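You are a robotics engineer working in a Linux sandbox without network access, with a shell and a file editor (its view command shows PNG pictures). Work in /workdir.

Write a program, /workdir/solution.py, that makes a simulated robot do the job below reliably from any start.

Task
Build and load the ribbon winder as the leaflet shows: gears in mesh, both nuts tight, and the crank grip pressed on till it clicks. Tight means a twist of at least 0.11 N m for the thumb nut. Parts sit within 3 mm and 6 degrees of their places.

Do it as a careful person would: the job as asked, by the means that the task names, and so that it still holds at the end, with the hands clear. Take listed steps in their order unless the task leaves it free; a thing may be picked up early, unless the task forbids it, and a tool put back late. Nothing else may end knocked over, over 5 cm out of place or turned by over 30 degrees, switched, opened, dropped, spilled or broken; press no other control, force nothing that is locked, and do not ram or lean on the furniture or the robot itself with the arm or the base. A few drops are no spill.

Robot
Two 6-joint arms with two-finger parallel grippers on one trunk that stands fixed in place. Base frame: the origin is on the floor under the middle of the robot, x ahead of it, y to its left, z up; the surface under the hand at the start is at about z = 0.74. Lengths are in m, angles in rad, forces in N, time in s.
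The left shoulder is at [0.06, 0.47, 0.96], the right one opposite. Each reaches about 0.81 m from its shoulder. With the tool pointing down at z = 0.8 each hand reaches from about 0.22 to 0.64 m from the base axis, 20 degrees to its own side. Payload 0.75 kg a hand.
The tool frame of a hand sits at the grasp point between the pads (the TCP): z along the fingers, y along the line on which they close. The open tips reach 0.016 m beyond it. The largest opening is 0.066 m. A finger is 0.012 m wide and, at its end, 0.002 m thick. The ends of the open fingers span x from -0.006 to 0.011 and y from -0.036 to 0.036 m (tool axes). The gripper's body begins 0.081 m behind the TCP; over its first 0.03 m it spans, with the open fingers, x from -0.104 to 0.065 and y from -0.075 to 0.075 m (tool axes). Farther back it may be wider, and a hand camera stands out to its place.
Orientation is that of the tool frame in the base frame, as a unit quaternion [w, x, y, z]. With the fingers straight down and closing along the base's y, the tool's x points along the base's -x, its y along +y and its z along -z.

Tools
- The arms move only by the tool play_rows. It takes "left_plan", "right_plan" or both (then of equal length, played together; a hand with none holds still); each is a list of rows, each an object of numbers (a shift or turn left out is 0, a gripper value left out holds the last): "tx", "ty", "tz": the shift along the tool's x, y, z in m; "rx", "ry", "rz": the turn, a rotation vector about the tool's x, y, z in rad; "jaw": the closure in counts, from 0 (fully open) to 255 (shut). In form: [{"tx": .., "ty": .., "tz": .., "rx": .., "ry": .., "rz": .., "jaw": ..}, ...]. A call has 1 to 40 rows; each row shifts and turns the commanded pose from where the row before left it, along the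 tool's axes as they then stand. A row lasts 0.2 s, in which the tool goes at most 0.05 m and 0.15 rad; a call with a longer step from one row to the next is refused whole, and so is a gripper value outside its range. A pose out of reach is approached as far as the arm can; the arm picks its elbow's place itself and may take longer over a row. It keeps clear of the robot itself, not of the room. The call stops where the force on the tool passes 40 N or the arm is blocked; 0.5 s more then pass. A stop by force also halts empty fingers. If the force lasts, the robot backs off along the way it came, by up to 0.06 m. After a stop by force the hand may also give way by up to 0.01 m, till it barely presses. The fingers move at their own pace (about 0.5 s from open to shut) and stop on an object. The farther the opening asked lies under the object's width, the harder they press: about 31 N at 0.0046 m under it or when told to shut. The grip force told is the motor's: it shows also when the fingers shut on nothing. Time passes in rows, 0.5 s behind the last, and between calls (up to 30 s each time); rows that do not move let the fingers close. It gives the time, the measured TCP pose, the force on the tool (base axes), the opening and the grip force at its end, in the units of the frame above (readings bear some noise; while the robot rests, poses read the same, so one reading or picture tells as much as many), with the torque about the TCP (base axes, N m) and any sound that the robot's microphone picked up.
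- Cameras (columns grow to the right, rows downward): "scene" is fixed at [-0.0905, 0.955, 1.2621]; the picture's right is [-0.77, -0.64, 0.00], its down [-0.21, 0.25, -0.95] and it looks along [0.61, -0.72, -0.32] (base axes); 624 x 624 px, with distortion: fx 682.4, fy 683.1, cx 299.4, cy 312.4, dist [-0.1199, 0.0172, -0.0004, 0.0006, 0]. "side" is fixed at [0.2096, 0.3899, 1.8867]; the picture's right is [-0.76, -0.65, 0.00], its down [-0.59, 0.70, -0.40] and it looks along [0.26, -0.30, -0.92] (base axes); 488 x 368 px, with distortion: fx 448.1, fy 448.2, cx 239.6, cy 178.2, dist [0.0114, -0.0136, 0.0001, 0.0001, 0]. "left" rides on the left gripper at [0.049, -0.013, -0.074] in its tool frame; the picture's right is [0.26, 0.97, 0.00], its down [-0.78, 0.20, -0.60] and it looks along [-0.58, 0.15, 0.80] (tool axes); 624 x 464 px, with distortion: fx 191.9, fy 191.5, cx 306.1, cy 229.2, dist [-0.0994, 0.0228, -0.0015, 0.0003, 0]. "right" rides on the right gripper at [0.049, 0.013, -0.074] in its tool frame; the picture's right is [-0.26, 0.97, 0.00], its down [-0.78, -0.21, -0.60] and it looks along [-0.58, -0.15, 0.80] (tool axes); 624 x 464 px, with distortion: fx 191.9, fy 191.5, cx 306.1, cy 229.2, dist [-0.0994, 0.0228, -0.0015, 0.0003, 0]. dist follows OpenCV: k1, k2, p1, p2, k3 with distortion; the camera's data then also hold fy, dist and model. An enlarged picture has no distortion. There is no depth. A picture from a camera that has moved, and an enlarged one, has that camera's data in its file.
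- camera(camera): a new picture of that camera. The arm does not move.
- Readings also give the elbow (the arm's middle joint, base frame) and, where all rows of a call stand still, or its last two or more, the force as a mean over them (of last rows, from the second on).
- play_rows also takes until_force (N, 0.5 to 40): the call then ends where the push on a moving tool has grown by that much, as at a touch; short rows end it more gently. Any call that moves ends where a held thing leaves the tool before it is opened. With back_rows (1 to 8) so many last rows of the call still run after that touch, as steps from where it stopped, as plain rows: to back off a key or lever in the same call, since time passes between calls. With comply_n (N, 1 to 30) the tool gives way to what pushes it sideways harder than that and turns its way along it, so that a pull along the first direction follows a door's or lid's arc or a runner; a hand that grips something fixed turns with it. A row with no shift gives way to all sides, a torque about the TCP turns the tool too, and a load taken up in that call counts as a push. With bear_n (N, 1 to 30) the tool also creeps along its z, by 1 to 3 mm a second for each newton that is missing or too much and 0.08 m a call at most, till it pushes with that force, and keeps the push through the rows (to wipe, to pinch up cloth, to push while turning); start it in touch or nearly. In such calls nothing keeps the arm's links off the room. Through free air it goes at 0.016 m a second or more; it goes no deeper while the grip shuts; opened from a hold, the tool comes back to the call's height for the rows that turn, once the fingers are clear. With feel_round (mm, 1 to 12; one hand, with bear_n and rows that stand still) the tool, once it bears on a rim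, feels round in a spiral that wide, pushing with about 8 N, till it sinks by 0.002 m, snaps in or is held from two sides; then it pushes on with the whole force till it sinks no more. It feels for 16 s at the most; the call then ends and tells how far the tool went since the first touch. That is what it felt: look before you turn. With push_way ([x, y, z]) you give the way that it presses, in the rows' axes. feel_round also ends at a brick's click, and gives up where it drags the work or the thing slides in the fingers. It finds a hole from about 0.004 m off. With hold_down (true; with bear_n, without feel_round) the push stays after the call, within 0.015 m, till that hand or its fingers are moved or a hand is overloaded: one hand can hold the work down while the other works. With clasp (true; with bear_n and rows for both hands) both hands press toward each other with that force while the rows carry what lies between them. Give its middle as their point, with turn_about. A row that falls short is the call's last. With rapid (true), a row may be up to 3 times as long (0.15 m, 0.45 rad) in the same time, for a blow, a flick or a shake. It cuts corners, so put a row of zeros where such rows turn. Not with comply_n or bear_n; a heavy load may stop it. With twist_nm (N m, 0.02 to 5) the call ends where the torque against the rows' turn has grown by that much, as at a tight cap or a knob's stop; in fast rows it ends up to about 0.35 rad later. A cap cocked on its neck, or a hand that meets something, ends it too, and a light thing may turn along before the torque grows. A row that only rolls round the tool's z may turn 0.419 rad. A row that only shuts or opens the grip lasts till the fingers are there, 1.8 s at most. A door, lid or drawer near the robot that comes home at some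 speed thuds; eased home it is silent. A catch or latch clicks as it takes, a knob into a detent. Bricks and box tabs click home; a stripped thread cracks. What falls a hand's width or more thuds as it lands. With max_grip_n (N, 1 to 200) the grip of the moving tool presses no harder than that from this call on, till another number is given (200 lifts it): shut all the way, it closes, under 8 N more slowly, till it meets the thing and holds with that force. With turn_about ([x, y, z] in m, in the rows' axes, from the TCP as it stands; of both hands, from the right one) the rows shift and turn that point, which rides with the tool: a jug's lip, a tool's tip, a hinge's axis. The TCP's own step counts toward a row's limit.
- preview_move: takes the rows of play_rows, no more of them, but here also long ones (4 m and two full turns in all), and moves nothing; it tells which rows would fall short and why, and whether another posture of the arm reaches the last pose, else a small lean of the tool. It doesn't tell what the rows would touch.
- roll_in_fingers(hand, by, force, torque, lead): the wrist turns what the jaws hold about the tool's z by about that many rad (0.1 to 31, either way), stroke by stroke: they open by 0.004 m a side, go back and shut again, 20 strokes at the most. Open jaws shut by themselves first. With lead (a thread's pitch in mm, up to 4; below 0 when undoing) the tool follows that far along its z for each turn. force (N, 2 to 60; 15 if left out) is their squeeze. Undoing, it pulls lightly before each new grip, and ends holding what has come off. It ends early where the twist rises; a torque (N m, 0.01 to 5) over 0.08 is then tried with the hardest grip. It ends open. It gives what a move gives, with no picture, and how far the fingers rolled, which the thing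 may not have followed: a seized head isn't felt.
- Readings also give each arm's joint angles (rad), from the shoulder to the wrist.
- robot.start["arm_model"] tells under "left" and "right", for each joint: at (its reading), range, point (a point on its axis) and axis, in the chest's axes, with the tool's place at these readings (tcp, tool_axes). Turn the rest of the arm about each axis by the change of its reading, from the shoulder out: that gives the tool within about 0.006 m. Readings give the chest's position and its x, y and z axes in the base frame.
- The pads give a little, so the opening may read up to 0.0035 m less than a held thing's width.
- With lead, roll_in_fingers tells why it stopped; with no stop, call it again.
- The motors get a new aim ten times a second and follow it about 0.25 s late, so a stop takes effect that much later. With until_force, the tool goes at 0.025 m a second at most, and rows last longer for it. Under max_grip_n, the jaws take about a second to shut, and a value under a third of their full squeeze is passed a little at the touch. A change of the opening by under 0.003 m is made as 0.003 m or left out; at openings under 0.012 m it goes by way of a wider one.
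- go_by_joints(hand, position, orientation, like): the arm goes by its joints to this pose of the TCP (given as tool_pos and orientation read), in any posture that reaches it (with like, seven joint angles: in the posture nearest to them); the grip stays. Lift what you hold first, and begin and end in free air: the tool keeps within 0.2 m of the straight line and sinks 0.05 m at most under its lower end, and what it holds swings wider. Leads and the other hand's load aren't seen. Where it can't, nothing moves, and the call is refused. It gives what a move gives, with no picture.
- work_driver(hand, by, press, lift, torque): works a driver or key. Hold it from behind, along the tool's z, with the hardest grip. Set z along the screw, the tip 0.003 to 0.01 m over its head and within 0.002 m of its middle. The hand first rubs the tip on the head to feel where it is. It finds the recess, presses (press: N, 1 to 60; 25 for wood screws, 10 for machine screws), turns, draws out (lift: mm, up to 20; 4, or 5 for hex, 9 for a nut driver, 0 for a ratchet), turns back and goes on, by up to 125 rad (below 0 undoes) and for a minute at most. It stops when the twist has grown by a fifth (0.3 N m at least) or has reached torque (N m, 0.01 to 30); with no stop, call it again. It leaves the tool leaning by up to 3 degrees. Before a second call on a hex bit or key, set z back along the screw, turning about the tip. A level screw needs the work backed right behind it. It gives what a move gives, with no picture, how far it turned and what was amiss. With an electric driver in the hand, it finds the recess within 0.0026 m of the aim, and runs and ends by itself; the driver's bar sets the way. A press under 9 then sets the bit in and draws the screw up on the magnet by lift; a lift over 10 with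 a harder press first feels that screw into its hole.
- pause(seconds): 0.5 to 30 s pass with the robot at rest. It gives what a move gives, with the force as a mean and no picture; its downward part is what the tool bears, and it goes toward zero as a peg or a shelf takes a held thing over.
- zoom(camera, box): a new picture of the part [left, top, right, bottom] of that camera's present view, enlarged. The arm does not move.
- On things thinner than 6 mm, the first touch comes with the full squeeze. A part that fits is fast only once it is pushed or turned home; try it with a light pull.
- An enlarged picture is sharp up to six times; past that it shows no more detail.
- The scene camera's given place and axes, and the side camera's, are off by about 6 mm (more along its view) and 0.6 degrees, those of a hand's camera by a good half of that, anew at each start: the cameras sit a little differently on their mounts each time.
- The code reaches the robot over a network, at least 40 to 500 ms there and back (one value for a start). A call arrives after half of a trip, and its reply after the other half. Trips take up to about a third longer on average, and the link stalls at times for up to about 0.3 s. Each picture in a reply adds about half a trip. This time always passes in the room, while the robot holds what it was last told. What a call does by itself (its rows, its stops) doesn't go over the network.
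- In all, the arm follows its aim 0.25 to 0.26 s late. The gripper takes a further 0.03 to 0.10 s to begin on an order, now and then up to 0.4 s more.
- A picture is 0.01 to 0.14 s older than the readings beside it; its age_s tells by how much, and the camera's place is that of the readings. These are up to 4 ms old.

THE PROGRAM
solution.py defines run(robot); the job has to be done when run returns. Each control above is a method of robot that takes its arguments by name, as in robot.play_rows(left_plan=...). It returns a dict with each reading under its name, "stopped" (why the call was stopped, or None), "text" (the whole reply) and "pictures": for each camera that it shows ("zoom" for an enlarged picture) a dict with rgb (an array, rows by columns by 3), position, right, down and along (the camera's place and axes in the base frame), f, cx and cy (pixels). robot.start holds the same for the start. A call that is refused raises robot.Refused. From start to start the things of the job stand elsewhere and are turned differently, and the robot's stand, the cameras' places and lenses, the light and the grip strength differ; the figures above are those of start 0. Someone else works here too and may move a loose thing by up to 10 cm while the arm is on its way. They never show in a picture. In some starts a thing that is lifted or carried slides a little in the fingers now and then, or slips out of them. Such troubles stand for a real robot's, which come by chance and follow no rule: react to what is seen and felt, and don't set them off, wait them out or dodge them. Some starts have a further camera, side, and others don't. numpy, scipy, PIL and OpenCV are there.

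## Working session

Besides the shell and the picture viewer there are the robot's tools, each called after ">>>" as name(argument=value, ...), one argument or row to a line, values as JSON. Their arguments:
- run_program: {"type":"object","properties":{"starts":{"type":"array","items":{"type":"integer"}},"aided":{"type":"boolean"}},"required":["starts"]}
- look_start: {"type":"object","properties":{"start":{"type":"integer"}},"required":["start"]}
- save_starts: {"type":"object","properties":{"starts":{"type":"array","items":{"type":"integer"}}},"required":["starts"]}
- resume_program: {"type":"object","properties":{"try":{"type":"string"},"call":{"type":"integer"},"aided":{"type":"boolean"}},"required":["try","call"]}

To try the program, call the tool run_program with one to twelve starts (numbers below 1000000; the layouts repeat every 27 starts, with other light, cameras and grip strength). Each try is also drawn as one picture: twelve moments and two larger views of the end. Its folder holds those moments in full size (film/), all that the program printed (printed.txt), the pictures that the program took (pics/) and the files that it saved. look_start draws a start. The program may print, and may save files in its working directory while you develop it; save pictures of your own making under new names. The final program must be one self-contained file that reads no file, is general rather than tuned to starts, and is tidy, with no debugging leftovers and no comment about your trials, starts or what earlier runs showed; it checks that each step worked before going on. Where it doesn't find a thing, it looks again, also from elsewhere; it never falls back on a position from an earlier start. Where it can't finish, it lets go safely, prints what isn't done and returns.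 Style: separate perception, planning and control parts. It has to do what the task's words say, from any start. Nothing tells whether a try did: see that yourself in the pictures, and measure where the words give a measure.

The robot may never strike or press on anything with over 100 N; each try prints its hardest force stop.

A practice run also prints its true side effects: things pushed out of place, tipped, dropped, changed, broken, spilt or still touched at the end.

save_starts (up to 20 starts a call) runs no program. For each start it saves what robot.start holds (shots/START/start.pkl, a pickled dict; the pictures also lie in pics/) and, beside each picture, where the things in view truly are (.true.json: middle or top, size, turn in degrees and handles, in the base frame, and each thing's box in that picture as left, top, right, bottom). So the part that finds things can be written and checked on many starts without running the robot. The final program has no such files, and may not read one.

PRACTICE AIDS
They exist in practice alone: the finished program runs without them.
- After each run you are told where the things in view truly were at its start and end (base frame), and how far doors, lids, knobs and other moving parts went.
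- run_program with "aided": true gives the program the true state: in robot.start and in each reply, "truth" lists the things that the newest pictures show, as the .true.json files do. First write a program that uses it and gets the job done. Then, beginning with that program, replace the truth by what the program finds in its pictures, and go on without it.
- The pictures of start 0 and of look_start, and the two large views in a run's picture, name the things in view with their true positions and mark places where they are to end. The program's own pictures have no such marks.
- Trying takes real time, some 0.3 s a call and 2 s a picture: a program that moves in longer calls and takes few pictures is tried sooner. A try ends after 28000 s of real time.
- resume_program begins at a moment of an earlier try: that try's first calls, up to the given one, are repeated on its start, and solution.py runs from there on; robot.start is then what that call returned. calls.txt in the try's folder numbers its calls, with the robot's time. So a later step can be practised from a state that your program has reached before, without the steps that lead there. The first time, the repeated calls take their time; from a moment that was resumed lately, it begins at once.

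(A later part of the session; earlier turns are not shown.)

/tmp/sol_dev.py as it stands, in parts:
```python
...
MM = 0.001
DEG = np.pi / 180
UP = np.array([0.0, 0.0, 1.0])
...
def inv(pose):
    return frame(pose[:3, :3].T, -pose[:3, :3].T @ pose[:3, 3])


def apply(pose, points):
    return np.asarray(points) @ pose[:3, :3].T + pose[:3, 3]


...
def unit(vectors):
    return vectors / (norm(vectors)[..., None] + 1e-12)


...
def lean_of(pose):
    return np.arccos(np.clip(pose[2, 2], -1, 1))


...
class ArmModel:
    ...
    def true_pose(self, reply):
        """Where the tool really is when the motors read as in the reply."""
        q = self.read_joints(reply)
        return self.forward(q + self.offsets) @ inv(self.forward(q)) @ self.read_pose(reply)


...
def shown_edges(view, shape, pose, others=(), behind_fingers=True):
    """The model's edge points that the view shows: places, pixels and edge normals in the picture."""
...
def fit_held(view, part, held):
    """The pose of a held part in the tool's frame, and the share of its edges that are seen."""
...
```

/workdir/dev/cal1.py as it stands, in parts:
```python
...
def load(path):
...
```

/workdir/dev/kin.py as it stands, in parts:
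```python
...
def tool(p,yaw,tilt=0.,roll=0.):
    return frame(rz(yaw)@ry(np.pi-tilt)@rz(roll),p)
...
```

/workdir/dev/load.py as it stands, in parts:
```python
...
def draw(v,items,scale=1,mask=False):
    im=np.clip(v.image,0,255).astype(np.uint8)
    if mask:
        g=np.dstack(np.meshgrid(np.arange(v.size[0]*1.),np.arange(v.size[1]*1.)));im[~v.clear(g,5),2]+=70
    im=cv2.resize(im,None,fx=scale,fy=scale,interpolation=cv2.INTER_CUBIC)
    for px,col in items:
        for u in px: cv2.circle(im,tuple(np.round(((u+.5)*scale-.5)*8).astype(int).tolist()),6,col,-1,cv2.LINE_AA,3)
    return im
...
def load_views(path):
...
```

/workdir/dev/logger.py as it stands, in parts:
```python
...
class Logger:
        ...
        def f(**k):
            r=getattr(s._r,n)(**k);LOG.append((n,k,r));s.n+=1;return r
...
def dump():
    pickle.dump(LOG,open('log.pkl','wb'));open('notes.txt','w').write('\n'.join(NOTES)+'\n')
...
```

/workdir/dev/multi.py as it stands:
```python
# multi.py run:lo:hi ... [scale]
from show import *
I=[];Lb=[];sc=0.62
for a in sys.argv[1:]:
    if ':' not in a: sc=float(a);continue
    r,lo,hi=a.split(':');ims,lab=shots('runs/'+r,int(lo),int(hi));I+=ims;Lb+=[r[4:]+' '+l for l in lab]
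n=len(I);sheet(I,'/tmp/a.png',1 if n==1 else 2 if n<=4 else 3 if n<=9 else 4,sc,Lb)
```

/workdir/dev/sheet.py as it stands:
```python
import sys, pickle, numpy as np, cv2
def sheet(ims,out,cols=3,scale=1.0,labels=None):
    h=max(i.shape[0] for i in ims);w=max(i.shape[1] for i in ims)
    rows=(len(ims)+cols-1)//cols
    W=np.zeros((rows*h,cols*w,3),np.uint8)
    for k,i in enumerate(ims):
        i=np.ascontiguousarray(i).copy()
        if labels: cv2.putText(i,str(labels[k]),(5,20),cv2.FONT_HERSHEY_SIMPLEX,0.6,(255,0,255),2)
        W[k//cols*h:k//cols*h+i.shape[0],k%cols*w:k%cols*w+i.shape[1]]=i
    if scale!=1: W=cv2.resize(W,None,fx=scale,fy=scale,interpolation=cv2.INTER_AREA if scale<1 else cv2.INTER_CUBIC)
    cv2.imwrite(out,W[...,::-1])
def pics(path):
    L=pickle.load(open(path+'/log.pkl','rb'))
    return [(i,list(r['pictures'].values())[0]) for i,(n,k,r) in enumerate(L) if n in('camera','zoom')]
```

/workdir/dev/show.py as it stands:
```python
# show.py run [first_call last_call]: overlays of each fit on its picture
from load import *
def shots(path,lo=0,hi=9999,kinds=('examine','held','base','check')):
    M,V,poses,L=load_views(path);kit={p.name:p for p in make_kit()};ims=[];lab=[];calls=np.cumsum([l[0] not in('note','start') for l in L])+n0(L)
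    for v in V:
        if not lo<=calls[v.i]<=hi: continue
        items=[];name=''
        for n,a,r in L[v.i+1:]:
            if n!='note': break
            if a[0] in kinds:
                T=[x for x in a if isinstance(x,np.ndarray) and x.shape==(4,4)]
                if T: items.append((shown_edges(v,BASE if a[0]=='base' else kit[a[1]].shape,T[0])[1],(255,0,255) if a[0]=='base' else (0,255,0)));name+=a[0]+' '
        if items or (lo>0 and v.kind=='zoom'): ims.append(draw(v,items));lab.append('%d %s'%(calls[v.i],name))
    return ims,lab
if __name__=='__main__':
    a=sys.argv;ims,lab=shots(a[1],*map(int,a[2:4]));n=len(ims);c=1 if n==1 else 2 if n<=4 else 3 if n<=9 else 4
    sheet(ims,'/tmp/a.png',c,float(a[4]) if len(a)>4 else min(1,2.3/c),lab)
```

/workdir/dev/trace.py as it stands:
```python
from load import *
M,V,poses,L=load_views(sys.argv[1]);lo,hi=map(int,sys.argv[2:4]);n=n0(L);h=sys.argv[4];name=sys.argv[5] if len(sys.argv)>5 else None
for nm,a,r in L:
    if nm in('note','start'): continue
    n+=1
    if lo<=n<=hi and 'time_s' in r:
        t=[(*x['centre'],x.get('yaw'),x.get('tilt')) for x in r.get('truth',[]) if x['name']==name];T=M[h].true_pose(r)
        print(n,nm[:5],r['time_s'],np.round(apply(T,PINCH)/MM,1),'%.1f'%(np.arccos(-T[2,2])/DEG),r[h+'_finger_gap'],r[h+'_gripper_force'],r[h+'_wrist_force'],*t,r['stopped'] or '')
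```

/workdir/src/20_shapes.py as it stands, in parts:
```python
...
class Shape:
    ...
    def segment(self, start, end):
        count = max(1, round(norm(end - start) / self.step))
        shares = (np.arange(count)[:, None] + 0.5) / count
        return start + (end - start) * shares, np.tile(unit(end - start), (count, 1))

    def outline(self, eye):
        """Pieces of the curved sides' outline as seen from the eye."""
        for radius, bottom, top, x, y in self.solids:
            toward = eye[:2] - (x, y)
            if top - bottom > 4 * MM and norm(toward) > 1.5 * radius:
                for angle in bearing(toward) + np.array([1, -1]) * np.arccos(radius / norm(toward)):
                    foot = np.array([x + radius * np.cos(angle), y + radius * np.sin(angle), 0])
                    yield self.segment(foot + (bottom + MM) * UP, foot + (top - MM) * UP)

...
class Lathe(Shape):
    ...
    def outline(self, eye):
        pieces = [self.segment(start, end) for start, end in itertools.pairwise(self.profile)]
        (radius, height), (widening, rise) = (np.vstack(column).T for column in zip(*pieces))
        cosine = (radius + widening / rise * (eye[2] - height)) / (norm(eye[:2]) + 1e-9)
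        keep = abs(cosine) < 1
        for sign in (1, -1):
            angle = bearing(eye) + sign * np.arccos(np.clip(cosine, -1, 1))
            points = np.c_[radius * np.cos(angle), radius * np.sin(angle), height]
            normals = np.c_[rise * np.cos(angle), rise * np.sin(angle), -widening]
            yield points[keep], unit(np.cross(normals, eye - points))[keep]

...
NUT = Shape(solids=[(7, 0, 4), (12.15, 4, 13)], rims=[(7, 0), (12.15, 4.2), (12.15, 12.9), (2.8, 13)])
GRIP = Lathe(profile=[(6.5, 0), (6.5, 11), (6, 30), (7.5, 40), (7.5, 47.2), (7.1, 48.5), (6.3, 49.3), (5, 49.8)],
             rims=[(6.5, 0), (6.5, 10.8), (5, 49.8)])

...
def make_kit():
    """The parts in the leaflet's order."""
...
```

```bash
cd /workdir && python - <<'E'
import glob,re
from collections import defaultdict
D=defaultdict(list)
for p in sorted(glob.glob('runs/03[458]_*/notes.txt')):
    cur=[]
    for l in open(p):
        w=l.split()
        if len(w)<2: continue
        if w[1]=='entry': cur=[]
        if w[1]=='slide': cur.append('%.1f'%float(l.split('[')[1].split(']')[0].split()[2]))
        if w[1]=='check' and l.count('<')==2 and 'nut' not in l:
            D[w[3]].append(' '.join(cur)+' >'+l.split('<')[2].split()[2]);cur=[]
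for k,v in D.items(): print(k,' | '.join(v))
E
awk '$1>=400 && $1<=497' runs/038_start16/notes.txt | grep -v ' base ' | cut -c1-170;  awk '$1>=490 && $1<=572' runs/038_start7/notes.txt | grep -v ' base '| cut -c1-170
```

```text
gear 16.7 7.4 0.9 >0.2 | 5.5 5.2 -0.6 >-0.4 | 9.7 8.5 0.9 >-0.4 | 0.2 >-0.4 | 13.0 1.9 0.2 >-0.3 | 5.4 5.1 2.5 2.6 2.0 -3.0 >-0.7 | 16.3 6.6 0.2 >1.2 | 0.5 >-0.2 | 17.3 8.1 0.4 >-0.1 |  >0.2 | 18.7 14.3 12.9 4.7 0.5 >0.2 | 0.5 >-0.4 | 17.4 8.3 1.2 >-0.1 | 5.5 3.7 -0.8 >-0.2 | 0.8 >-0.4 | 1.4 >-0.0 | 17.5 9.6 2.9 0.3 >0.8 | 11.1 10.4 10.2 >-0.3 | 18.0 15.7 14.1 7.4 3.8 3.5 0.6 >-0.4 | 6.6 3.5 3.7 3.2 2.8 >5.5 | 6.4 4.6 2.0 2.0 -1.7 >-0.2 | 22.5 15.3 8.3 3.2 0.2 >0.2 | 12.6 13.0 10.7 7.9 8.9 7.5 6.8 >-1.3 | 22.0 14.4 10.0 6.0 0.7 >-0.5 | 2.8 0.0 >0.8 | 20.0 15.3 10.7 4.1 1.0 >-0.2 | 4.4 4.0 3.6 >4.0 | 6.5 4.8 3.9 -1.0 >0.1
spindle 55.8 49.1 42.1 34.3 27.5 18.9 9.9 6.2 6.2 -1.2 >0.5 | 61.2 54.4 46.7 41.3 40.7 31.0 24.1 17.9 10.0 4.0 2.3 -1.4 >0.1 | 61.8 61.2 49.7 41.3 33.9 25.3 16.1 8.9 3.6 -0.3 >0.3 | 49.8 42.4 38.0 35.9 27.5 17.6 7.7 -0.3 >0.1 | 54.6 52.8 43.5 40.6 40.5 32.3 29.2 28.2 17.7 16.5 8.1 5.3 4.2 -1.2 >0.4 | 54.9 46.4 41.3 38.1 35.7 29.3 21.8 12.0 2.8 1.4 >0.9 | 57.6 49.7 44.8 39.8 37.0 34.0 28.6 22.8 15.8 9.2 0.6 >-0.7 | 54.4 42.3 33.6 23.9 16.4 7.0 -0.5 >0.5 | 25.6 14.9 6.4 5.6 -1.3 >0.6 | 60.4 52.8 47.4 44.8 43.6 37.6 35.8 26.5 18.0 10.7 2.1 -1.1 >0.5 | 56.9 50.4 44.8 43.0 34.3 25.2 16.3 7.5 -0.4 >0.1 | 48.7 48.3 40.5 37.1 36.7 28.3 21.4 15.5 9.7 2.2 -0.5 >0.1 | 54.3 42.8 31.8 23.5 14.5 6.6 5.9 -0.5 >0.1
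core 36.3 31.3 25.4 21.5 17.5 12.1 10.3 0.7 >-0.3 | 35.4 28.5 23.7 18.4 12.1 5.3 0.9 >-1.2 | 35.6 30.4 24.9 19.2 14.8 8.4 -0.3 >1.1 | 34.2 28.2 22.1 17.5 12.2 3.0 -0.7 >-0.1 | 34.7 33.5 19.2 8.3 -1.1 >1.2 | 31.4 23.2 15.7 10.4 3.5 -0.2 >-0.4 | 29.3 18.6 10.9 3.1 0.5 >-0.9 | 34.2 31.0 28.3 20.8 13.8 5.9 -1.7 >-1.1 | 30.8 21.9 12.1 3.1 -0.1 >0.0 | 32.1 23.6 14.4 8.7 0.8 >1.0 | 29.5 22.0 15.1 10.4 1.7 0.6 >-1.1 | 36.0 31.6 27.3 19.6 9.6 -0.2 >-0.4 | 24.0 15.5 5.5 -1.1 >-0.2
flange 10.5 9.5 5.5 5.4 3.9 -3.9 >-0.9 | 10.3 1.2 >1.6 |  >0.8 | 4.1 0.1 >-0.1 | 7.8 0.9 >-0.5 | 6.4 -0.3 >-0.2 | 11.2 6.1 6.0 4.4 -1.5 >-1.0 | 10.6 9.4 0.6 >-0.1 | 4.5 -0.6 >1.5 | 12.6 12.1 8.5 5.8 5.8 5.3 4.9 >-0.3 | 12.1 11.6 0.5 >-1.0 | 5.7 -0.3 >-0.8 | 12.7 7.5 7.3 6.3 5.1 >-0.6 | 10.3 6.9 6.8 5.5 -2.7 >-0.1
roll  >-1.1 | 18.1 13.1 4.7 -0.6 >-1.1 |  >8.3 | 13.6 4.5 -1.3 >-1.1 | 16.8 7.6 -0.0 >-1.9 | 13.4 4.5 0.6 >-0.4 | 16.7 7.1 1.4 >0.8 | 11.3 0.7 >-0.3 | 15.1 6.9 -1.2 >-0.4
401 gap 0.0132
404 held crank grip 0.81 <447.7 -206.9 790.9 y-80 l95.1>
406 held crank grip 0.82 <452.8 -209.0 794.5 y-59 l105.3>
415 examine crank grip 0.68 <451.9 -201.7 760.9 y33 l89.3>
420 take crank grip (0.1 -0.1 0.2|-0.3 -0.4 -1.1) 0.014 0.03 <473.1 -237.4 773.8 y-58 l140.7>
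422 gap 0.0135
425 held crank grip 0.51 <370.9 -123.4 842.5 y-41 l1.2>
428 held crank grip 0.55 <370.8 -121.5 784.9 y-41 l1.5>
433 offer [0.0 0.4 2.9]
435 entry -7.038 [0.6 0.0 -0.7]
437 press 5 (-0.4 0.9 0.2|-3.1 0.3 -6.2) [-2.0 0.0 2.9] 
438 press 0 (-0.4 0.9 0.2|-3.0 0.3 -6.0) [6.8 6.4 -3.2] 
439 press 7 (-0.3 1.0 0.2|-3.6 0.4 -6.6) [8.8 6.3 5.9] 
440 press 0 (-0.1 0.8 0.2|-3.4 0.4 -6.2) [7.3 6.6 -2.7] 
441 press 9 (-0.3 0.9 0.1|-4.2 0.2 -7.4) [-2.4 -0.6 8.0] 
442 press 0 (-0.4 0.9 0.2|-4.1 0.3 -6.2) [-4.3 -1.1 -2.0] 
443 press 11 (-0.5 1.4 0.2|-5.1 0.0 -7.9) [5.9 4.7 8.7] 
444 press 0 (-0.3 0.9 0.0|-3.4 0.8 -6.8) [2.7 2.0 -2.2] 
444 trouble the crank grip does not click
446 held crank grip 0.49 <369.5 -121.8 757.9 y-41 l2.6>
448 held crank grip 0.5 <465.6 -228.2 772.3 y-60 l0.3>
466 check large gear <367.7 -99.5 755.6 y-79 l0.1>
469 examine crank grip 0.43 <474.1 -227.3 755.7 y-63 l4.4>
476 take crank grip (-0.1 -0.1 0.2|0.9 -0.7 -0.1) 0.014 0.03 <474.0 -227.4 805.4 y-147 l175.6>
478 gap 0.0135
481 held crank grip 0.65 <368.8 -127.5 840.3 y-53 l3.1>
484 held crank grip 0.62 <372.0 -124.7 786.8 y-53 l0.6>
486 offer [0.5 -0.3 2.9]
488 entry -7.456 [-1.3 1.6 -1.6]
490 press 5 (-0.0 0.2 -0.1|-0.7 0.0 -1.5) [-0.2 1.8 8.6] 
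491 press 0 (-0.1 0.2 -0.1|-0.6 0.1 -1.2) [-2.4 -1.5 0.5] 
492 press 7 (-0.2 0.2 -0.0|-0.9 -0.5 -1.7) [2.5 4.6 11.1] 
493 press 0 (-0.2 0.2 -0.0|-0.8 -0.4 -1.4) [0.8 0.0 2.0] 
494 press 9 (-0.3 -0.1 -0.0|-1.6 -0.5 -2.9) [1.2 2.9 12.9] snap
495 press 0 (-0.2 0.1 -0.0|-1.6 -0.6 -2.6) [-1.9 1.2 -3.9] snap
497 done crank grip 969.1 (0.37, -0.12, 0.788, -74.0, 0)
497 state crank_grip
490 check large gear <329.5 -83.6 757.0 y-89 l0.2>
493 examine crank grip 0.68 <390.6 -213.3 747.0 y-3 l89.3>
499 take crank grip (-0.0 -0.5 0.1|1.9 0.2 0.1) 0.014 0.03 <387.2 -253.5 760.2 y-94 l145.7>
501 gap 0.0135
504 held crank grip 0.59 <325.3 -96.2 847.5 y-32 l4.4>
507 held crank grip 0.61 <326.8 -107.3 782.5 y90 l2.3>
516 offer [0.3 -0.2 1.8]
518 entry 0.2161 [1.8 6.2 5.7]
519 felt -10.9 [-0.3 -2.5 1.7]
521 press 5 (-0.8 -0.3 -2.2|0.6 -3.5 -1.8) [2.2 3.2 9.3] 
522 press 0 (-0.6 -0.2 -2.2|0.5 -3.4 -1.5) [0.1 -4.9 1.8] 
523 press 7 (-1.1 -0.5 -2.3|1.5 -4.2 -3.3) [5.2 8.8 11.3] 
524 press 0 (-0.6 -0.0 -2.1|1.0 -3.5 -2.9) [1.1 0.6 -0.5] 
525 press 9 (-1.2 -0.2 -2.2|1.0 -5.5 -5.0) [1.9 1.7 9.2] 
526 press 0 (-0.8 0.1 -2.3|0.3 -4.6 -4.5) [1.2 0.6 -1.5] 
527 press 11 (-1.3 0.2 -2.0|0.5 -5.7 -5.9) [3.0 0.6 9.8] 
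528 press 0 (-0.9 0.4 -2.0|0.2 -5.0 -5.4) [4.8 7.7 -1.4] 
528 trouble the crank grip does not click
530 held crank grip 0.61 <327.9 -106.0 769.9 y85 l9.7>
532 held crank grip 0.6 <447.2 -216.1 798.0 y26 l106.7>
547 check large gear <329.5 -83.8 757.1 y-119 l1.1>
550 examine crank grip 0.7 <438.4 -211.5 760.5 y-122 l89.5>
554 take crank grip (-0.1 -0.1 0.1|-0.6 0.5 -0.8) 0.014 0.03 <475.1 -233.5 772.9 y-31 l135.5>
556 gap 0.0135
559 held crank grip 0.5 <325.3 -102.9 845.5 y135 l1.6>
562 held crank grip 0.56 <320.8 -102.0 791.9 y135 l1.6>
565 offer [-0.2 -0.3 3.6]
567 entry -7.999 [3.4 5.9 -2.0]
569 press 5 (-1.0 -0.3 0.1|-0.4 -2.1 -4.2) [3.5 10.2 8.7] snap
570 press 0 (-0.8 -0.3 0.2|-0.2 -2.1 -4.0) [4.2 9.0 -1.0] snap
572 done crank grip 1083 (0.322, -0.098, 0.788, -131.0, 0)
572 state crank_grip
```

```bash
cd /workdir && awk '$1>=381 && $1<=446' runs/038_start16/notes.txt | cut -c1-170; python dev/trace.py runs/038_start16 427 447 right 'crank grip' | cut -c1-200; python dev/trace.py runs/038_start16 427 447 right 'large gear' | cut -d'(' -f2 | tr '\n' ' '; python dev/multi.py 038_start16:425:446 038_start7:504:530 0.62
```

```text
381 base 0.59 <365.6 -27.8 743.4 y-89 l0.5> (-0.1 0.4 -1.5|-2.7 -1.9 0.7)
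381 check crank nut 0.72 <367.2 -100.1 780.0 y-89 l0.7> <0.0 0.4 -1.2 y0 l0.2>
381 done crank nut 716.9 (0.366, -0.099, 0.784, 35.0, 0) (0.365, -0.02, 0.823, -169.0, 0)
381 state crank_nut
384 base 0.65 <365.8 -27.4 742.6 y-89 l0.1> (0.2 -0.3 0.2|0.2 0.4 -0.8)
386 base 0.62 <366.8 -27.2 742.9 y-89 l0.2> (0.3 0.0 0.1|0.9 0.2 0.3)
386 check large gear <368.0 -99.7 755.7 y-81 l0.2>
389 examine crank grip 0.66 <670.5 -137.3 746.0 y-113 l87.1>
398 take crank grip (-0.2 0.0 -0.1|0.2 -1.7 -0.6) 0.014 0.03454 <678.7 -109.3 759.4 y-133 l132.1>
401 gap 0.0132
404 held crank grip 0.81 <447.7 -206.9 790.9 y-80 l95.1>
406 held crank grip 0.82 <452.8 -209.0 794.5 y-59 l105.3>
415 examine crank grip 0.68 <451.9 -201.7 760.9 y33 l89.3>
420 take crank grip (0.1 -0.1 0.2|-0.3 -0.4 -1.1) 0.014 0.03 <473.1 -237.4 773.8 y-58 l140.7>
422 gap 0.0135
425 held crank grip 0.51 <370.9 -123.4 842.5 y-41 l1.2>
426 base 0.73 <366.6 -28.5 743.6 y-89 l0.6> (-0.8 -0.1 -0.1|-0.2 -1.3 0.7)
428 held crank grip 0.55 <370.8 -121.5 784.9 y-41 l1.5>
428 base 0.65 <366.4 -28.1 742.6 y-89 l0.5> (0.1 -0.1 0.3|-0.2 0.4 -1.0)
433 offer [0.0 0.4 2.9]
435 entry -7.038 [0.6 0.0 -0.7]
437 press 5 (-0.4 0.9 0.2|-3.1 0.3 -6.2) [-2.0 0.0 2.9] 
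438 press 0 (-0.4 0.9 0.2|-3.0 0.3 -6.0) [6.8 6.4 -3.2] 
439 press 7 (-0.3 1.0 0.2|-3.6 0.4 -6.6) [8.8 6.3 5.9] 
440 press 0 (-0.1 0.8 0.2|-3.4 0.4 -6.2) [7.3 6.6 -2.7] 
441 press 9 (-0.3 0.9 0.1|-4.2 0.2 -7.4) [-2.4 -0.6 8.0] 
442 press 0 (-0.4 0.9 0.2|-4.1 0.3 -6.2) [-4.3 -1.1 -2.0] 
443 press 11 (-0.5 1.4 0.2|-5.1 0.0 -7.9) [5.9 4.7 8.7] 
444 press 0 (-0.3 0.9 0.0|-3.4 0.8 -6.8) [2.7 2.0 -2.2] 
444 trouble the crank grip does not click
446 held crank grip 0.49 <369.5 -121.8 757.9 y-41 l2.6>
427 play_ 818.1 [ 369.5 -120.8  821.1] 48.2 0.0132 32.9 [2.2, 1.0, -1.1] (0.372, -0.12, 0.812, -68.0, 2) 
429 play_ 821.1 [ 370.  -121.5  830.6] 46.4 0.0132 33.0 [8.5, 4.9, -1.0] (0.373, -0.121, 0.822, -68.0, 1) 
430 play_ 822.5 [ 369.  -121.6  832.2] 46.8 0.0132 33.3 [4.3, 1.8, -1.0] (0.371, -0.121, 0.824, -68.0, 0) 
431 play_ 823.9 [ 368.7 -120.8  831.7] 46.5 0.0132 32.9 [-5.5, -3.0, -0.3] (0.371, -0.12, 0.823, -68.0, 0) 
432 play_ 826.1 [ 369.8 -120.3  817.4] 46.2 0.0132 33.2 [8.5, 4.8, -1.5] (0.372, -0.12, 0.809, -68.0, 1) 
433 play_ 827.5 [ 369.5 -120.3  817.4] 46.4 0.0132 32.3 [5.4, 3.0, -0.3] (0.372, -0.12, 0.809, -69.0, 0) 
434 play_ 829.4 [ 368.8 -120.1  810.7] 46.4 0.0132 32.7 [-3.5, -2.6, -0.4] (0.371, -0.12, 0.802, -68.0, 1) 
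435 play_ 831.2 [ 368.4 -120.3  807.4] 46.5 0.0132 33.0 [0.6, 0.0, -0.7] (0.371, -0.12, 0.799, -68.0, 0) 
436 play_ 833.0 [ 368.3 -120.5  802.7] 46.6 0.0132 32.8 [1.5, 1.2, -0.6] (0.371, -0.12, 0.794, -68.0, 0) 
437 play_ 839.0 [ 365.9 -120.3  797.5] 47.2 0.0132 32.9 [-2.0, 0.0, 2.9] (0.369, -0.12, 0.789, -67.0, 3) 
438 play_ 840.3 [ 366.  -120.3  797.7] 47.2 0.0132 33.7 [6.8, 6.4, -3.2] (0.369, -0.12, 0.789, -67.0, 3) 
439 play_ 846.3 [ 365.4 -120.2  797.1] 47.4 0.0132 33.2 [8.8, 6.3, 5.9] (0.369, -0.12, 0.789, -67.0, 5) 
440 play_ 847.5 [ 365.6 -120.2  797.5] 47.2 0.0132 32.6 [7.3, 6.6, -2.7] (0.369, -0.12, 0.789, -67.0, 5) 
441 play_ 853.5 [ 364.8 -120.4  796.2] 47.2 0.0135 33.2 [-2.4, -0.6, 8.0] (0.369, -0.12, 0.788, -66.0, 5) 
442 play_ 854.8 [ 365.  -120.3  797.4] 47.2 0.0135 33.3 [-4.3, -1.1, -2.0] (0.369, -0.12, 0.789, -66.0, 5) 
443 play_ 860.8 [ 363.8 -120.6  795.8] 47.7 0.0132 33.0 [5.9, 4.7, 8.7] (0.368, -0.12, 0.788, -64.0, 4) 
444 play_ 862.0 [ 365.7 -119.7  796.8] 47.2 0.0135 32.6 [2.7, 2.0, -2.2] (0.37, -0.12, 0.789, -64.0, 5) 
445 play_ 863.8 [ 365.6 -119.4  800. ] 46.9 0.0135 33.0 [7.1, 4.6, -1.5] (0.37, -0.119, 0.792, -64.0, 5) 
447 play_ 869.9 [ 464.3 -226.   814.6] 49.7 0.0135 33.1 [11.2, 3.2, -2.2] (0.468, -0.227, 0.807, -83.0, 2) 
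0.367, -0.099, 0.765, -82.0, 0)  0.367, -0.099, 0.765, -82.0, 0)  0.367, -0.099, 0.765, -82.0, 0)  0.367, -0.099, 0.765, -82.0, 0)  0.367, -0.099, 0.765, -82.0, 0)  0.367, -0.099, 0.765, -82.0, 0)  0.367, -0.099, 0.765, -82.0, 0)  0.367, -0.099, 0.765, -82.0, 0)  0.367, -0.099, 0.765, -79.0, 0)  0.367, -0.099, 0.765, -80.0, 2)  0.367, -0.099, 0.765, -80.0, 2)  0.367, -0.099, 0.765, -78.0, 2)  0.367, -0.099, 0.765, -77.0, 2)  0.367, -0.099, 0.765, -80.0, 2)  0.367, -0.099, 0.765, -79.0, 1)  0.367, -0.099, 0.765, -83.0, 2)  0.367, -0.099, 0.765, -77.0, 2)  0.367, -0.099, 0.765, -77.0, 0)  0.367, -0.099, 0.765, -78.0, 0)  
```

View /tmp/a.png

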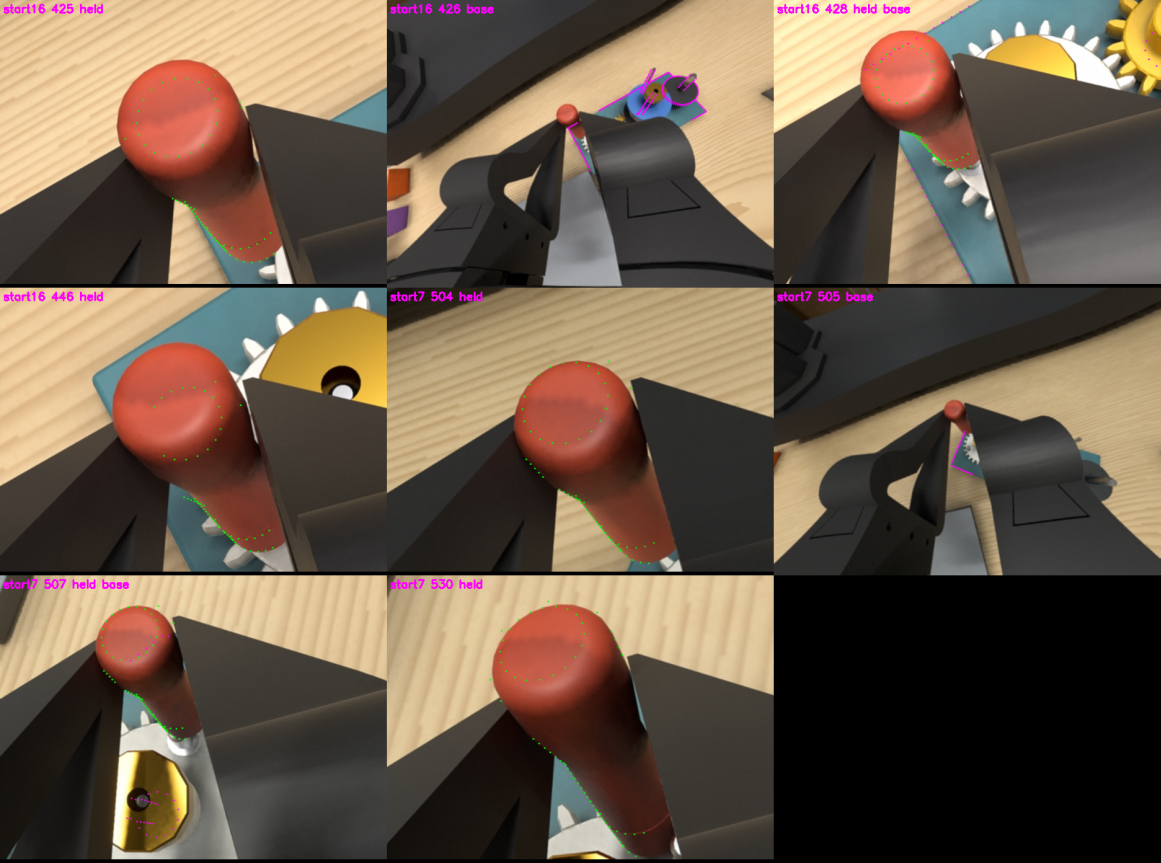

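```bash
cd /workdir && python dev/trace.py runs/038_start7 506 531 right 'crank grip' | cut -c1-150; python dev/trace.py runs/038_start7 506 531 right 'large gear' | cut -d'(' -f2 | cut -d')' -f1| tr '\n' '|'; python dev/trace.py runs/038_start10 470 493 right 'crank grip' | cut -c1-150;  cat dev/show.py
```

```text
506 play_ 934.8 [ 331.1 -113.1  814. ] 51.9 0.0135 32.7 [1.7, 5.7, -1.4] (0.331, -0.105, 0.8, -128.0, 3) 
508 play_ 937.3 [ 338.1 -108.5  826. ] 53.8 0.0135 33.1 [0.4, 0.8, -0.3] (0.338, -0.101, 0.812, -127.0, 2) 
509 play_ 938.7 [ 337.2 -108.5  828.3] 53.9 0.0135 33.0 [-2.7, -7.7, 0.6] (0.337, -0.101, 0.814, -127.0, 1) 
510 play_ 940.1 [ 336.9 -108.1  826.8] 53.8 0.0135 33.1 [-0.2, 2.7, 0.5] (0.337, -0.1, 0.812, -128.0, 1) 
511 play_ 941.5 [ 337.9 -108.1  827.7] 54.1 0.0135 32.6 [1.4, 3.5, -0.8] (0.338, -0.101, 0.813, -128.0, 1) 
512 play_ 943.7 [ 337.7 -106.3  813.2] 53.3 0.0135 32.7 [1.6, 4.3, -0.4] (0.338, -0.099, 0.799, -127.0, 1) 
513 play_ 945.0 [ 337.  -108.3  813.8] 54.0 0.0135 32.8 [-1.9, -2.5, -0.7] (0.337, -0.101, 0.799, -128.0, 1) 
514 play_ 946.4 [ 336.6 -108.1  813. ] 54.1 0.0135 32.9 [-1.2, -4.6, 0.3] (0.337, -0.1, 0.799, -128.0, 1) 
515 play_ 947.8 [ 336.5 -107.1  813.4] 53.8 0.0135 33.0 [2.5, 7.2, -0.9] (0.336, -0.099, 0.799, -128.0, 1) 
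516 play_ 949.2 [ 337.3 -107.1  813.7] 53.8 0.0135 33.1 [-0.7, -4.4, 0.3] (0.337, -0.1, 0.799, -128.0, 1) 
517 play_ 951.0 [ 338.1 -105.9  812.9] 53.6 0.0135 33.0 [2.1, 6.9, 3.8] (0.338, -0.098, 0.798, -128.0, 0) 
518 play_ 953.0 [ 339.6 -105.   812. ] 53.5 0.0135 32.8 [1.8, 6.2, 5.7] (0.339, -0.098, 0.798, -127.0, 1) 
519 play_ 964.8 [ 340.6 -105.8  800.9] 53.6 0.0135 33.4 [-0.3, -2.5, 1.7] (0.34, -0.099, 0.787, -131.0, 5) stopped in row 2 (right hand): it sank and 
520 play_ 967.0 [ 337.4 -107.5  800.8] 53.7 0.0135 33.1 [2.3, 3.0, 1.0] (0.337, -0.101, 0.788, -130.0, 4) 
521 play_ 973.0 [ 337.5 -110.9  799.3] 54.7 0.0135 32.9 [2.2, 3.2, 9.3] (0.337, -0.103, 0.787, -131.0, 4) 
522 play_ 974.1 [ 337.5 -110.7  799.5] 54.5 0.0135 33.1 [0.1, -4.9, 1.8] (0.337, -0.103, 0.787, -131.0, 4) 
523 play_ 980.1 [ 338.5 -111.6  797.9] 55.0 0.0135 33.2 [5.2, 8.8, 11.3] (0.337, -0.103, 0.787, -131.0, 7) 
524 play_ 981.3 [ 338.  -110.8  798.1] 54.4 0.0135 33.4 [1.1, 0.6, -0.5] (0.337, -0.103, 0.787, -130.0, 6) 
525 play_ 987.3 [ 338.  -112.9  796.1] 55.0 0.0135 33.0 [1.9, 1.7, 9.2] (0.337, -0.104, 0.787, -130.0, 8) 
526 play_ 988.5 [ 337.2 -111.9  796.5] 54.5 0.0135 32.8 [1.2, 0.6, -1.5] (0.337, -0.104, 0.787, -130.0, 7) 
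527 play_ 994.5 [ 337.5 -113.   795.3] 55.0 0.0135 32.9 [3.0, 0.6, 9.8] (0.337, -0.104, 0.786, -129.0, 10) 
528 play_ 995.6 [ 337.2 -112.3  795.7] 54.5 0.0135 33.1 [4.8, 7.7, -1.4] (0.336, -0.104, 0.787, -129.0, 9) 
529 play_ 997.4 [ 333.7 -114.5  799. ] 54.6 0.0135 33.2 [-3.1, -5.4, -0.2] (0.333, -0.106, 0.79, -131.0, 9) 
531 play_ 1006.6 [ 471.1 -229.6  784.2] 43.3 0.0135 32.7 [6.7, 1.2, -1.6] (0.47, -0.223, 0.789, -129.0, 106) 
0.332, -0.079, 0.765, -92.0, 0|0.332, -0.079, 0.765, -92.0, 0|0.332, -0.079, 0.765, -92.0, 0|0.332, -0.079, 0.765, -92.0, 0|0.332, -0.079, 0.765, -92.0, 0|0.332, -0.079, 0.765, -92.0, 0|0.332, -0.079, 0.765, -92.0, 0|0.332, -0.079, 0.765, -93.0, 1|0.332, -0.079, 0.765, -93.0, 0|0.332, -0.079, 0.765, -93.0, 0|0.332, -0.079, 0.765, -92.0, 2|0.332, -0.079, 0.765, -92.0, 2|0.332, -0.079, 0.765, -97.0, 2|0.332, -0.079, 0.765, -104.0, 1|0.332, -0.079, 0.765, -105.0, 2|0.332, -0.079, 0.765, -105.0, 2|0.332, -0.079, 0.765, -106.0, 2|0.332, -0.079, 0.765, -107.0, 2|0.332, -0.079, 0.765, -108.0, 2|0.332, -0.079, 0.765, -109.0, 2|0.332, -0.079, 0.765, -110.0, 2|0.332, -0.079, 0.765, -111.0, 2|0.332, -0.079, 0.765, -116.0, 0|0.332, -0.079, 0.765, -118.0, 0|471 play_ 1055.7 [287.5  44.7 814.6] 50.3 0.0133 31.0 [4.5, 5.1, -1.5] (0.288, 0.044, 0.805, -51.0, 0) 
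473 play_ 1059.5 [292.   44.2 824.3] 52.3 0.0133 31.1 [7.7, 8.5, -1.9] (0.292, 0.044, 0.815, -51.0, 2) 
474 play_ 1061.5 [288.8  44.3 823.1] 52.2 0.0133 31.1 [-4.6, -4.8, -0.3] (0.288, 0.044, 0.814, -51.0, 2) 
475 play_ 1063.2 [288.4  46.1 828.8] 52.4 0.0133 30.7 [-6.7, -6.8, 0.2] (0.288, 0.046, 0.819, -51.0, 2) 
476 play_ 1065.2 [290.9  46.2 826.8] 52.4 0.0133 30.9 [1.3, 3.1, -1.5] (0.291, 0.046, 0.817, -51.0, 2) 
477 play_ 1067.7 [288.5  44.7 811. ] 52.1 0.0133 30.6 [-1.7, -1.2, -0.8] (0.288, 0.044, 0.802, -51.0, 1) 
478 play_ 1069.4 [293.   47.8 817.8] 52.3 0.0133 31.2 [5.0, 6.9, -0.1] (0.293, 0.048, 0.808, -51.0, 2) 
479 play_ 1071.6 [288.6  45.  809.6] 52.3 0.0133 31.0 [2.6, 4.0, -1.7] (0.288, 0.045, 0.8, -51.0, 2) 
480 play_ 1073.3 [290.6  46.5 813.7] 52.5 0.0133 31.0 [-6.8, -7.8, -0.1] (0.29, 0.046, 0.804, -51.0, 2) 
481 play_ 1075.0 [289.   47.2 811.1] 52.3 0.0133 30.8 [-1.2, 0.3, -2.0] (0.289, 0.047, 0.802, -51.0, 2) 
482 play_ 1077.3 [290.1  46.6 808.4] 52.3 0.0133 30.7 [7.0, 7.0, -1.4] (0.29, 0.046, 0.799, -51.0, 2) 
483 play_ 1079.7 [289.2  48.1 808.1] 52.3 0.0133 30.8 [-3.6, -3.6, 0.2] (0.289, 0.048, 0.799, -51.0, 1) 
484 play_ 1086.7 [291.2  47.9 798.2] 52.1 0.0133 30.6 [2.4, 1.7, 1.8] (0.292, 0.048, 0.789, -51.0, 1) stopped in row 2 (right hand): it sank and bears
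485 play_ 1088.4 [290.8  46.  800. ] 52.0 0.0133 30.8 [-1.1, 2.6, -1.6] (0.291, 0.046, 0.791, -53.0, 1) 
486 play_ 1094.8 [290.4  46.  797.5] 53.2 0.0134 31.0 [8.1, 10.2, 8.5] (0.29, 0.046, 0.788, -54.0, 2) 
487 play_ 1096.4 [290.3  45.9 798. ] 52.7 0.0134 31.0 [0.6, 1.6, 0.5] (0.29, 0.046, 0.789, -54.0, 2) 
488 play_ 1102.8 [290.3  45.3 796.7] 53.0 0.0133 30.6 [-3.7, -4.3, 9.2] (0.29, 0.046, 0.788, -55.0, 2) 
489 play_ 1104.3 [290.3  45.1 797.2] 52.5 0.0133 30.7 [5.6, 7.9, -0.5] (0.29, 0.045, 0.789, -55.0, 2) 
490 play_ 1110.7 [288.8  46.2 795.3] 53.0 0.0134 30.7 [7.2, 8.4, 10.2] (0.289, 0.046, 0.788, -55.0, 1) 
491 play_ 1112.2 [289.3  45.6 796.1] 52.5 0.0134 31.5 [-3.9, -1.7, 0.0] (0.29, 0.046, 0.788, -55.0, 1) 
492 play_ 1113.8 [291.1  44.7 795.7] 52.1 0.0305 0.1 [-2.2, -2.1, -2.0] (0.29, 0.046, 0.788, -55.0, 0) 
493 play_ 1116.3 [292.8  43.1 823.9] 51.5 0.0305 0.1 [7.8, 9.0, -2.1] (0.29, 0.046, 0.788, -55.0, 0) 
# show.py run [first_call last_call]: overlays of each fit on its picture
from load import *
def shots(path,lo=0,hi=9999,kinds=('examine','held','base','check')):
    M,V,poses,L=load_views(path);kit={p.name:p for p in make_kit()};ims=[];lab=[];calls=np.cumsum([l[0] not in('note','start') for l in L])+n0(L)
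    for v in V:
        if not lo<=calls[v.i]<=hi: continue
        items=[];name=''
        for n,a,r in L[v.i+1:]:
            if n!='note': break
            if a[0] in kinds:
                T=[x for x in a if isinstance(x,np.ndarray) and x.shape==(4,4)]
                if T: items.append((shown_edges(v,BASE if a[0]=='base' else kit[a[1]].shape,T[0])[1],(255,0,255) if a[0]=='base' else (0,255,0)));name+=a[0]+' '
        if items or (lo>0 and v.kind=='zoom'): ims.append(draw(v,items));lab.append('%d %s'%(calls[v.i],name))
    return ims,lab
if __name__=='__main__':
    a=sys.argv;ims,lab=shots(a[1],*map(int,a[2:4]));n=len(ims);c=1 if n==1 else 2 if n<=4 else 3 if n<=9 else 4
    sheet(ims,'/tmp/a.png',c,float(a[4]) if len(a)>4 else min(1,2.3/c),lab)
```

```bash
cd /workdir && cp -r src /tmp/src_038 && python - <<'E'
p='src/20_shapes.py';s=open(p).read()
old=s[s.index("    def outline(self, eye):\n        pieces = [self.segment"):s.index("        cosine = (radius + widening")]
new='''    def outline(self, eye):
        pieces = [self.segment(start, end) for start, end in itertools.pairwise(self.profile)]
        for corner, (before, after) in zip(self.profile[1:], itertools.pairwise(unit(np.diff(self.profile, axis=0)))):
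            slopes = np.linspace(before, after, int((before[0] - after[0]).clip(0) / 0.06))
            pieces.append((np.tile(corner, (len(slopes), 1)), slopes))
        (radius, height), (widening, rise) = (np.vstack(column).T for column in zip(*pieces))
'''
s=s.replace(old,new)
s=s.replace("rims=[(6.5, 0), (6.5, 10.8), (5, 49.8)])","rims=[(6.5, 0), (6.5, 10.8)])")
s=s.replace("(6.3, 49.3), (5, 49.8)],","(6.3, 49.3), (5, 49.8), (3, 49.9)],")
open(p,'w').write(s)
E
cat > dev/heldgrip.py <<'E'
from load import *
import os
if not os.path.exists('/tmp/heldgrip.pkl'):
    C=[]
    for path in sorted(glob.glob('runs/03[458]_*')):
        try: M,V,poses,L=load_views(path)
        except Exception: continue
        calls=np.cumsum([l[0] not in('note','start') for l in L]);ex=None;held=None
        byi={v.i:v for v in V};last=None
        for i,(n,a,r) in enumerate(L):
            if n!='note' and 'time_s' in r: last=r
            if i in byi: v=byi[i]
            if n=='note' and a[0]=='examine' and a[1]=='crank grip': ex=a[3];h=v.model
            if n=='note' and a[0]=='gap' and ex is not None:
                held=inv(h.true_pose(last))@ex;held[1,3]-=apply(held,36*MM*UP)[1];ex=None
            if n=='note' and a[0]=='held' and a[1]=='crank grip' and held is not None:
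                t=[(*x['centre'],x['tilt']) for x in last['truth'] if x['name']=='crank grip']
                v.finger_depth=None;C.append((path[5:],calls[i],v,held,inv(v.tool)@a[3],t))
    pickle.dump(C,open('/tmp/heldgrip.pkl','wb'))
C=pickle.load(open('/tmp/heldgrip.pkl','rb'));part=make_kit()[7];I=[];Lb=[]
for path,n,v,prior,old,t in C:
    h,s=fit_held(v,part,prior);f=lambda h:'%s l%.0f'%(np.round(apply(v.tool@h,part.middle)/MM-np.array(t[0][:3])/MM,0) if t else '',lean_of(v.tool@h)/DEG)
    print(path,n,'tilt%.0f'%(np.arccos(-v.tool[2,2])/DEG),'prior',f(prior),'old',f(old),'new',f(h),'%.2f'%s,'true l',t and t[0][3])
    I.append(draw(v,[(shown_edges(v,GRIP,v.tool@h)[1],(0,255,0))]));Lb.append('%s %d'%(path[4:],n))
k=int(sys.argv[1]) if len(sys.argv)>1 else 0
sheet(I[k:k+12],'/tmp/a.png',4,.55,Lb[k:k+12])
E
python dev/heldgrip.py 14
```

```text
034_start0 457 tilt52 prior [-1.  1. -3.] l2 old [-1.  0. -3.] l1 new [-1.  0. -3.] l3 0.83 true l 3
034_start0 460 tilt51 prior [-2.  0. -2.] l2 old [-1. -0. -2.] l1 new [-2. -0. -2.] l2 0.78 true l 3
035_start3 85 tilt1 prior [ 0.  3. -1.] l89 old [ 0.  2. -0.] l88 new [ 0.  2. -1.] l88 0.82 true l 88
035_start3 447 tilt6 prior [ 6. -9. -2.] l89 old [ 0.  1. -1.] l89 new [ 5. -7. -0.] l91 0.39 true l 90
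035_start3 465 tilt52 prior [ 3. -3. -0.] l2 old [ 1.  1. -1.] l17 new [ 1.  1. -1.] l19 0.84 true l 18
035_start3 468 tilt36 prior [-2. -4.  1.] l14 old [-0. -1. -0.] l2 new [-0. -0. -1.] l4 0.71 true l 2
035_start5 46 tilt6 prior [-6.  9.  0.] l88 old [ 0. -2.  2.] l88 new [-5.  8.  1.] l89 0.40 true l 90
035_start5 430 tilt6 prior [-8.  7.  4.] l90 old [-1. -2.  4.] l91 new [-6.  7.  3.] l92 0.41 true l 93
035_start5 456 tilt50 prior [-1. -1.  2.] l0 old [-1. -1.  3.] l2 new [-0. -2.  3.] l3 0.83 true l 1
035_start5 459 tilt51 prior [-0. -1.  2.] l1 old [-0. -1.  3.] l1 new [-0. -2.  2.] l4 0.65 true l 1
038_start10 446 tilt21 prior [ 5. -1. -3.] l90 old [ 4. -1. -2.] l91 new [ 4. -1. -2.] l91 0.80 true l 91
038_start10 469 tilt49 prior [ 2. -1. -1.] l1 old [ 3. -1. -0.] l2 new [ 3. -1. -0.] l2 0.77 true l 2
038_start10 472 tilt50 prior [ 1. -0. -1.] l2 old [ 1.  0. -0.] l2 new [ 2. -1. -0.] l1 0.49 true l 0
038_start16 404 tilt45 prior [ 1. -7. -2.] l90 old [ 1. -2.  2.] l95 new [ 3. -9.  6.] l114 0.34 true l 95
038_start16 406 tilt35 prior [ 0. -7. -2.] l100 old [ 1. -2.  2.] l105 new [ 3. -9.  5.] l124 0.35 true l 105
038_start16 425 tilt50 prior [-0. -1. -1.] l1 old [ 0. -2. -1.] l1 new [ 1. -1.  2.] l1 0.74 true l 1
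038_start16 428 tilt48 prior [-1. -1.  1.] l2 old [-1. -2. -2.] l1 new [ 1. -2.  3.] l2 0.79 true l 2
038_start16 446 tilt47 prior [-3. -1. -0.] l4 old [-2. -2. -9.] l3 new [-1. -2.  3.] l1 0.62 true l 5
038_start16 448 tilt50 prior [-3. -0. -1.] l2 old [ -2.  -1. -10.] l0 new [-0. -1.  1.] l2 0.69 true l 2
038_start16 481 tilt1 prior [2. 0. 5.] l1 old [ 0. -1.  2.] l3 new [ 1. -1.  3.] l4 0.80 true l 4
038_start16 484 tilt3 prior [2. 0. 4.] l3 old [ 0. -1.  2.] l1 new [ 0. -1.  2.] l1 0.75 true l 2
038_start2 545 tilt49 prior [ 1. -2. -3.] l74 old [-3. -6. -1.] l89 new [ 1. -1. -1.] l84 0.30 true l 89
038_start2 571 tilt50 prior [-0. -5. -1.] l3 old [-0. -5. -0.] l5 new [-0. -5. -0.] l5 0.86 true l 5
038_start2 574 tilt50 prior [-0. -4. -1.] l1 old [-1. -5. -0.] l3 new [-1. -5. -0.] l3 0.84 true l 3
038_start6 524 tilt26 prior [-4. -0. -1.] l89 old [-3.  1. -0.] l87 new [-3.  1. -1.] l88 0.85 true l 87
038_start6 547 tilt34 prior [-5.  0. -0.] l1 old [-4.  0. -1.] l1 new [-4.  0. -0.] l1 0.71 true l 1
038_start6 550 tilt35 prior [-5. -0. -0.] l1 old [-4.  0. -1.] l1 new [-4. -0. -0.] l1 0.69 true l 0
038_start7 504 tilt57 prior [-5. -5.  4.] l3 old [-1. -5.  6.] l4 new [-3. -5.  2.] l4 0.75 true l 4
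038_start7 507 tilt52 prior [-1. -5.  4.] l3 old [-3. -3.  7.] l2 new [-2. -4.  3.] l3 0.76 true l 3
038_start7 530 tilt55 prior [-0. -6. -1.] l1 old [-2. -3.  5.] l10 new [ 1. -6.  0.] l3 0.57 true l 9
038_start7 532 tilt43 prior [-7. -1. -1.] l98 old [-2. -5.  2.] l107 new [-4. -2. -1.] l100 0.61 true l 106
038_start7 559 tilt44 prior [-1. -6.  2.] l1 old [-0. -5. -1.] l2 new [-0. -5.  1.] l1 0.59 true l 1
038_start7 562 tilt44 prior [-1. -6.  2.] l3 old [-2. -4.  4.] l2 new [-2. -4.  4.] l2 0.73 true l 2
```

View /tmp/a.png

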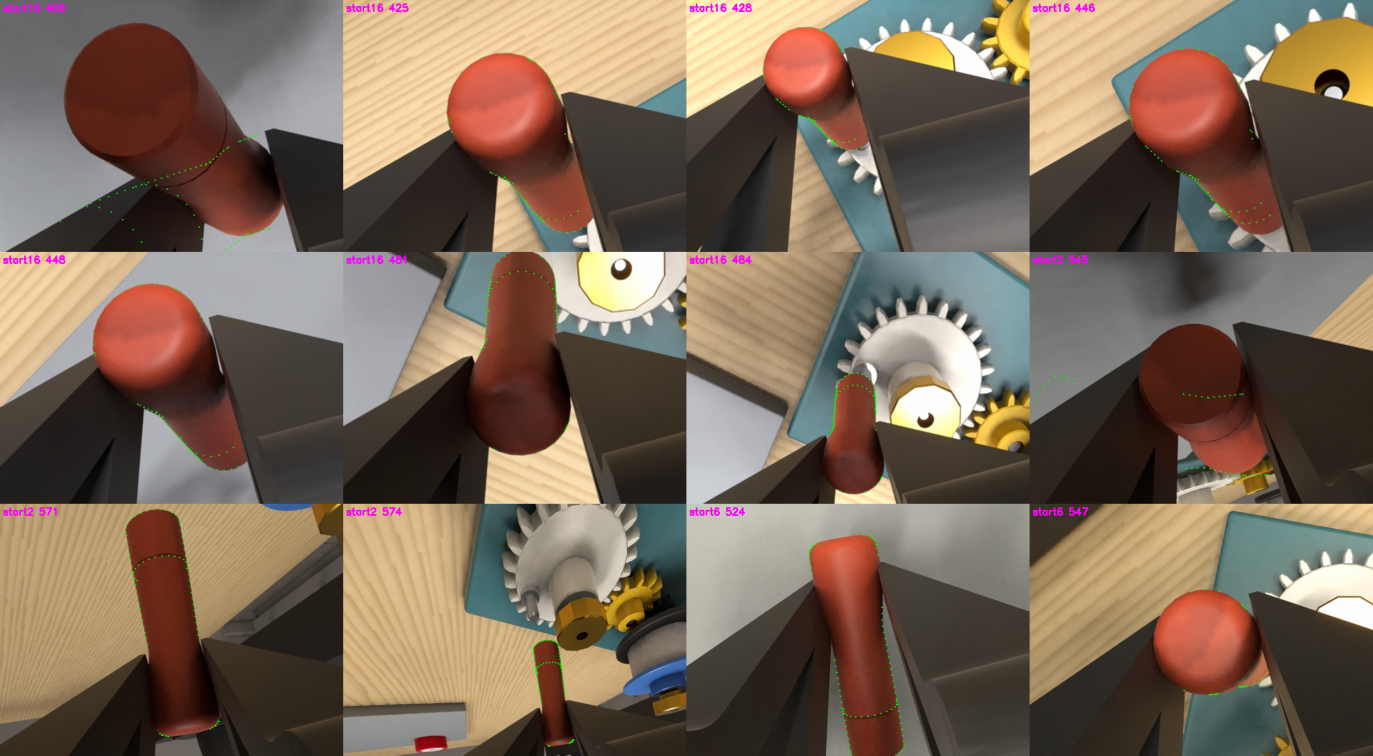

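```bash
cd /workdir && cat dev/cases.py | head -40; python dev/multi.py 038_start16:469:469 038_start7:360:360 038_start7:378:381 0.8
```

```text
# every examine view of the aided runs, with scene and truth
from load import *
def scene_of(S):
    sc=Scene(S['boards'],S['base'])
    for p,(T,m) in zip(sc.parts,S['parts']): p.pose,p.mounted=T,m
    return sc
def cases(paths,names=None):
    for path in paths:
        M,V,poses,L=load_views(path);calls=np.cumsum([l[0] not in('note','start') for l in L])+n0(L)
        states=sorted((pickle.load(open(f,'rb')) for f in glob.glob(path+'/state_*.pkl')),key=lambda s:s['n'])
        for v in V:
            a=L[v.i+1][1] if v.i+1<len(L) and L[v.i+1][0]=='note' else None
            if not a or a[0]!='examine' or (names and not any(n in a[1] for n in names)): continue
            sc=scene_of([s for s in states if s['n']<=calls[v.i]][-1]);p=next(q for q in sc.parts if q.name==a[1])
            b=[x[1] for x in L[:v.i] if x[0]=='note' and x[1][0]=='base']
            if b: sc.move_base(b[-1][2])
            c=apply(a[3],p.middle);T=[t for t in v.reply.get('truth',[]) if t['name']==('thumb nut' if p.shape is NUT else p.name)]
            t=min(T,key=lambda t:norm(t['centre']-c)) if T else None
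            yield path[5:],calls[v.i],v,sc,p,a,t
```

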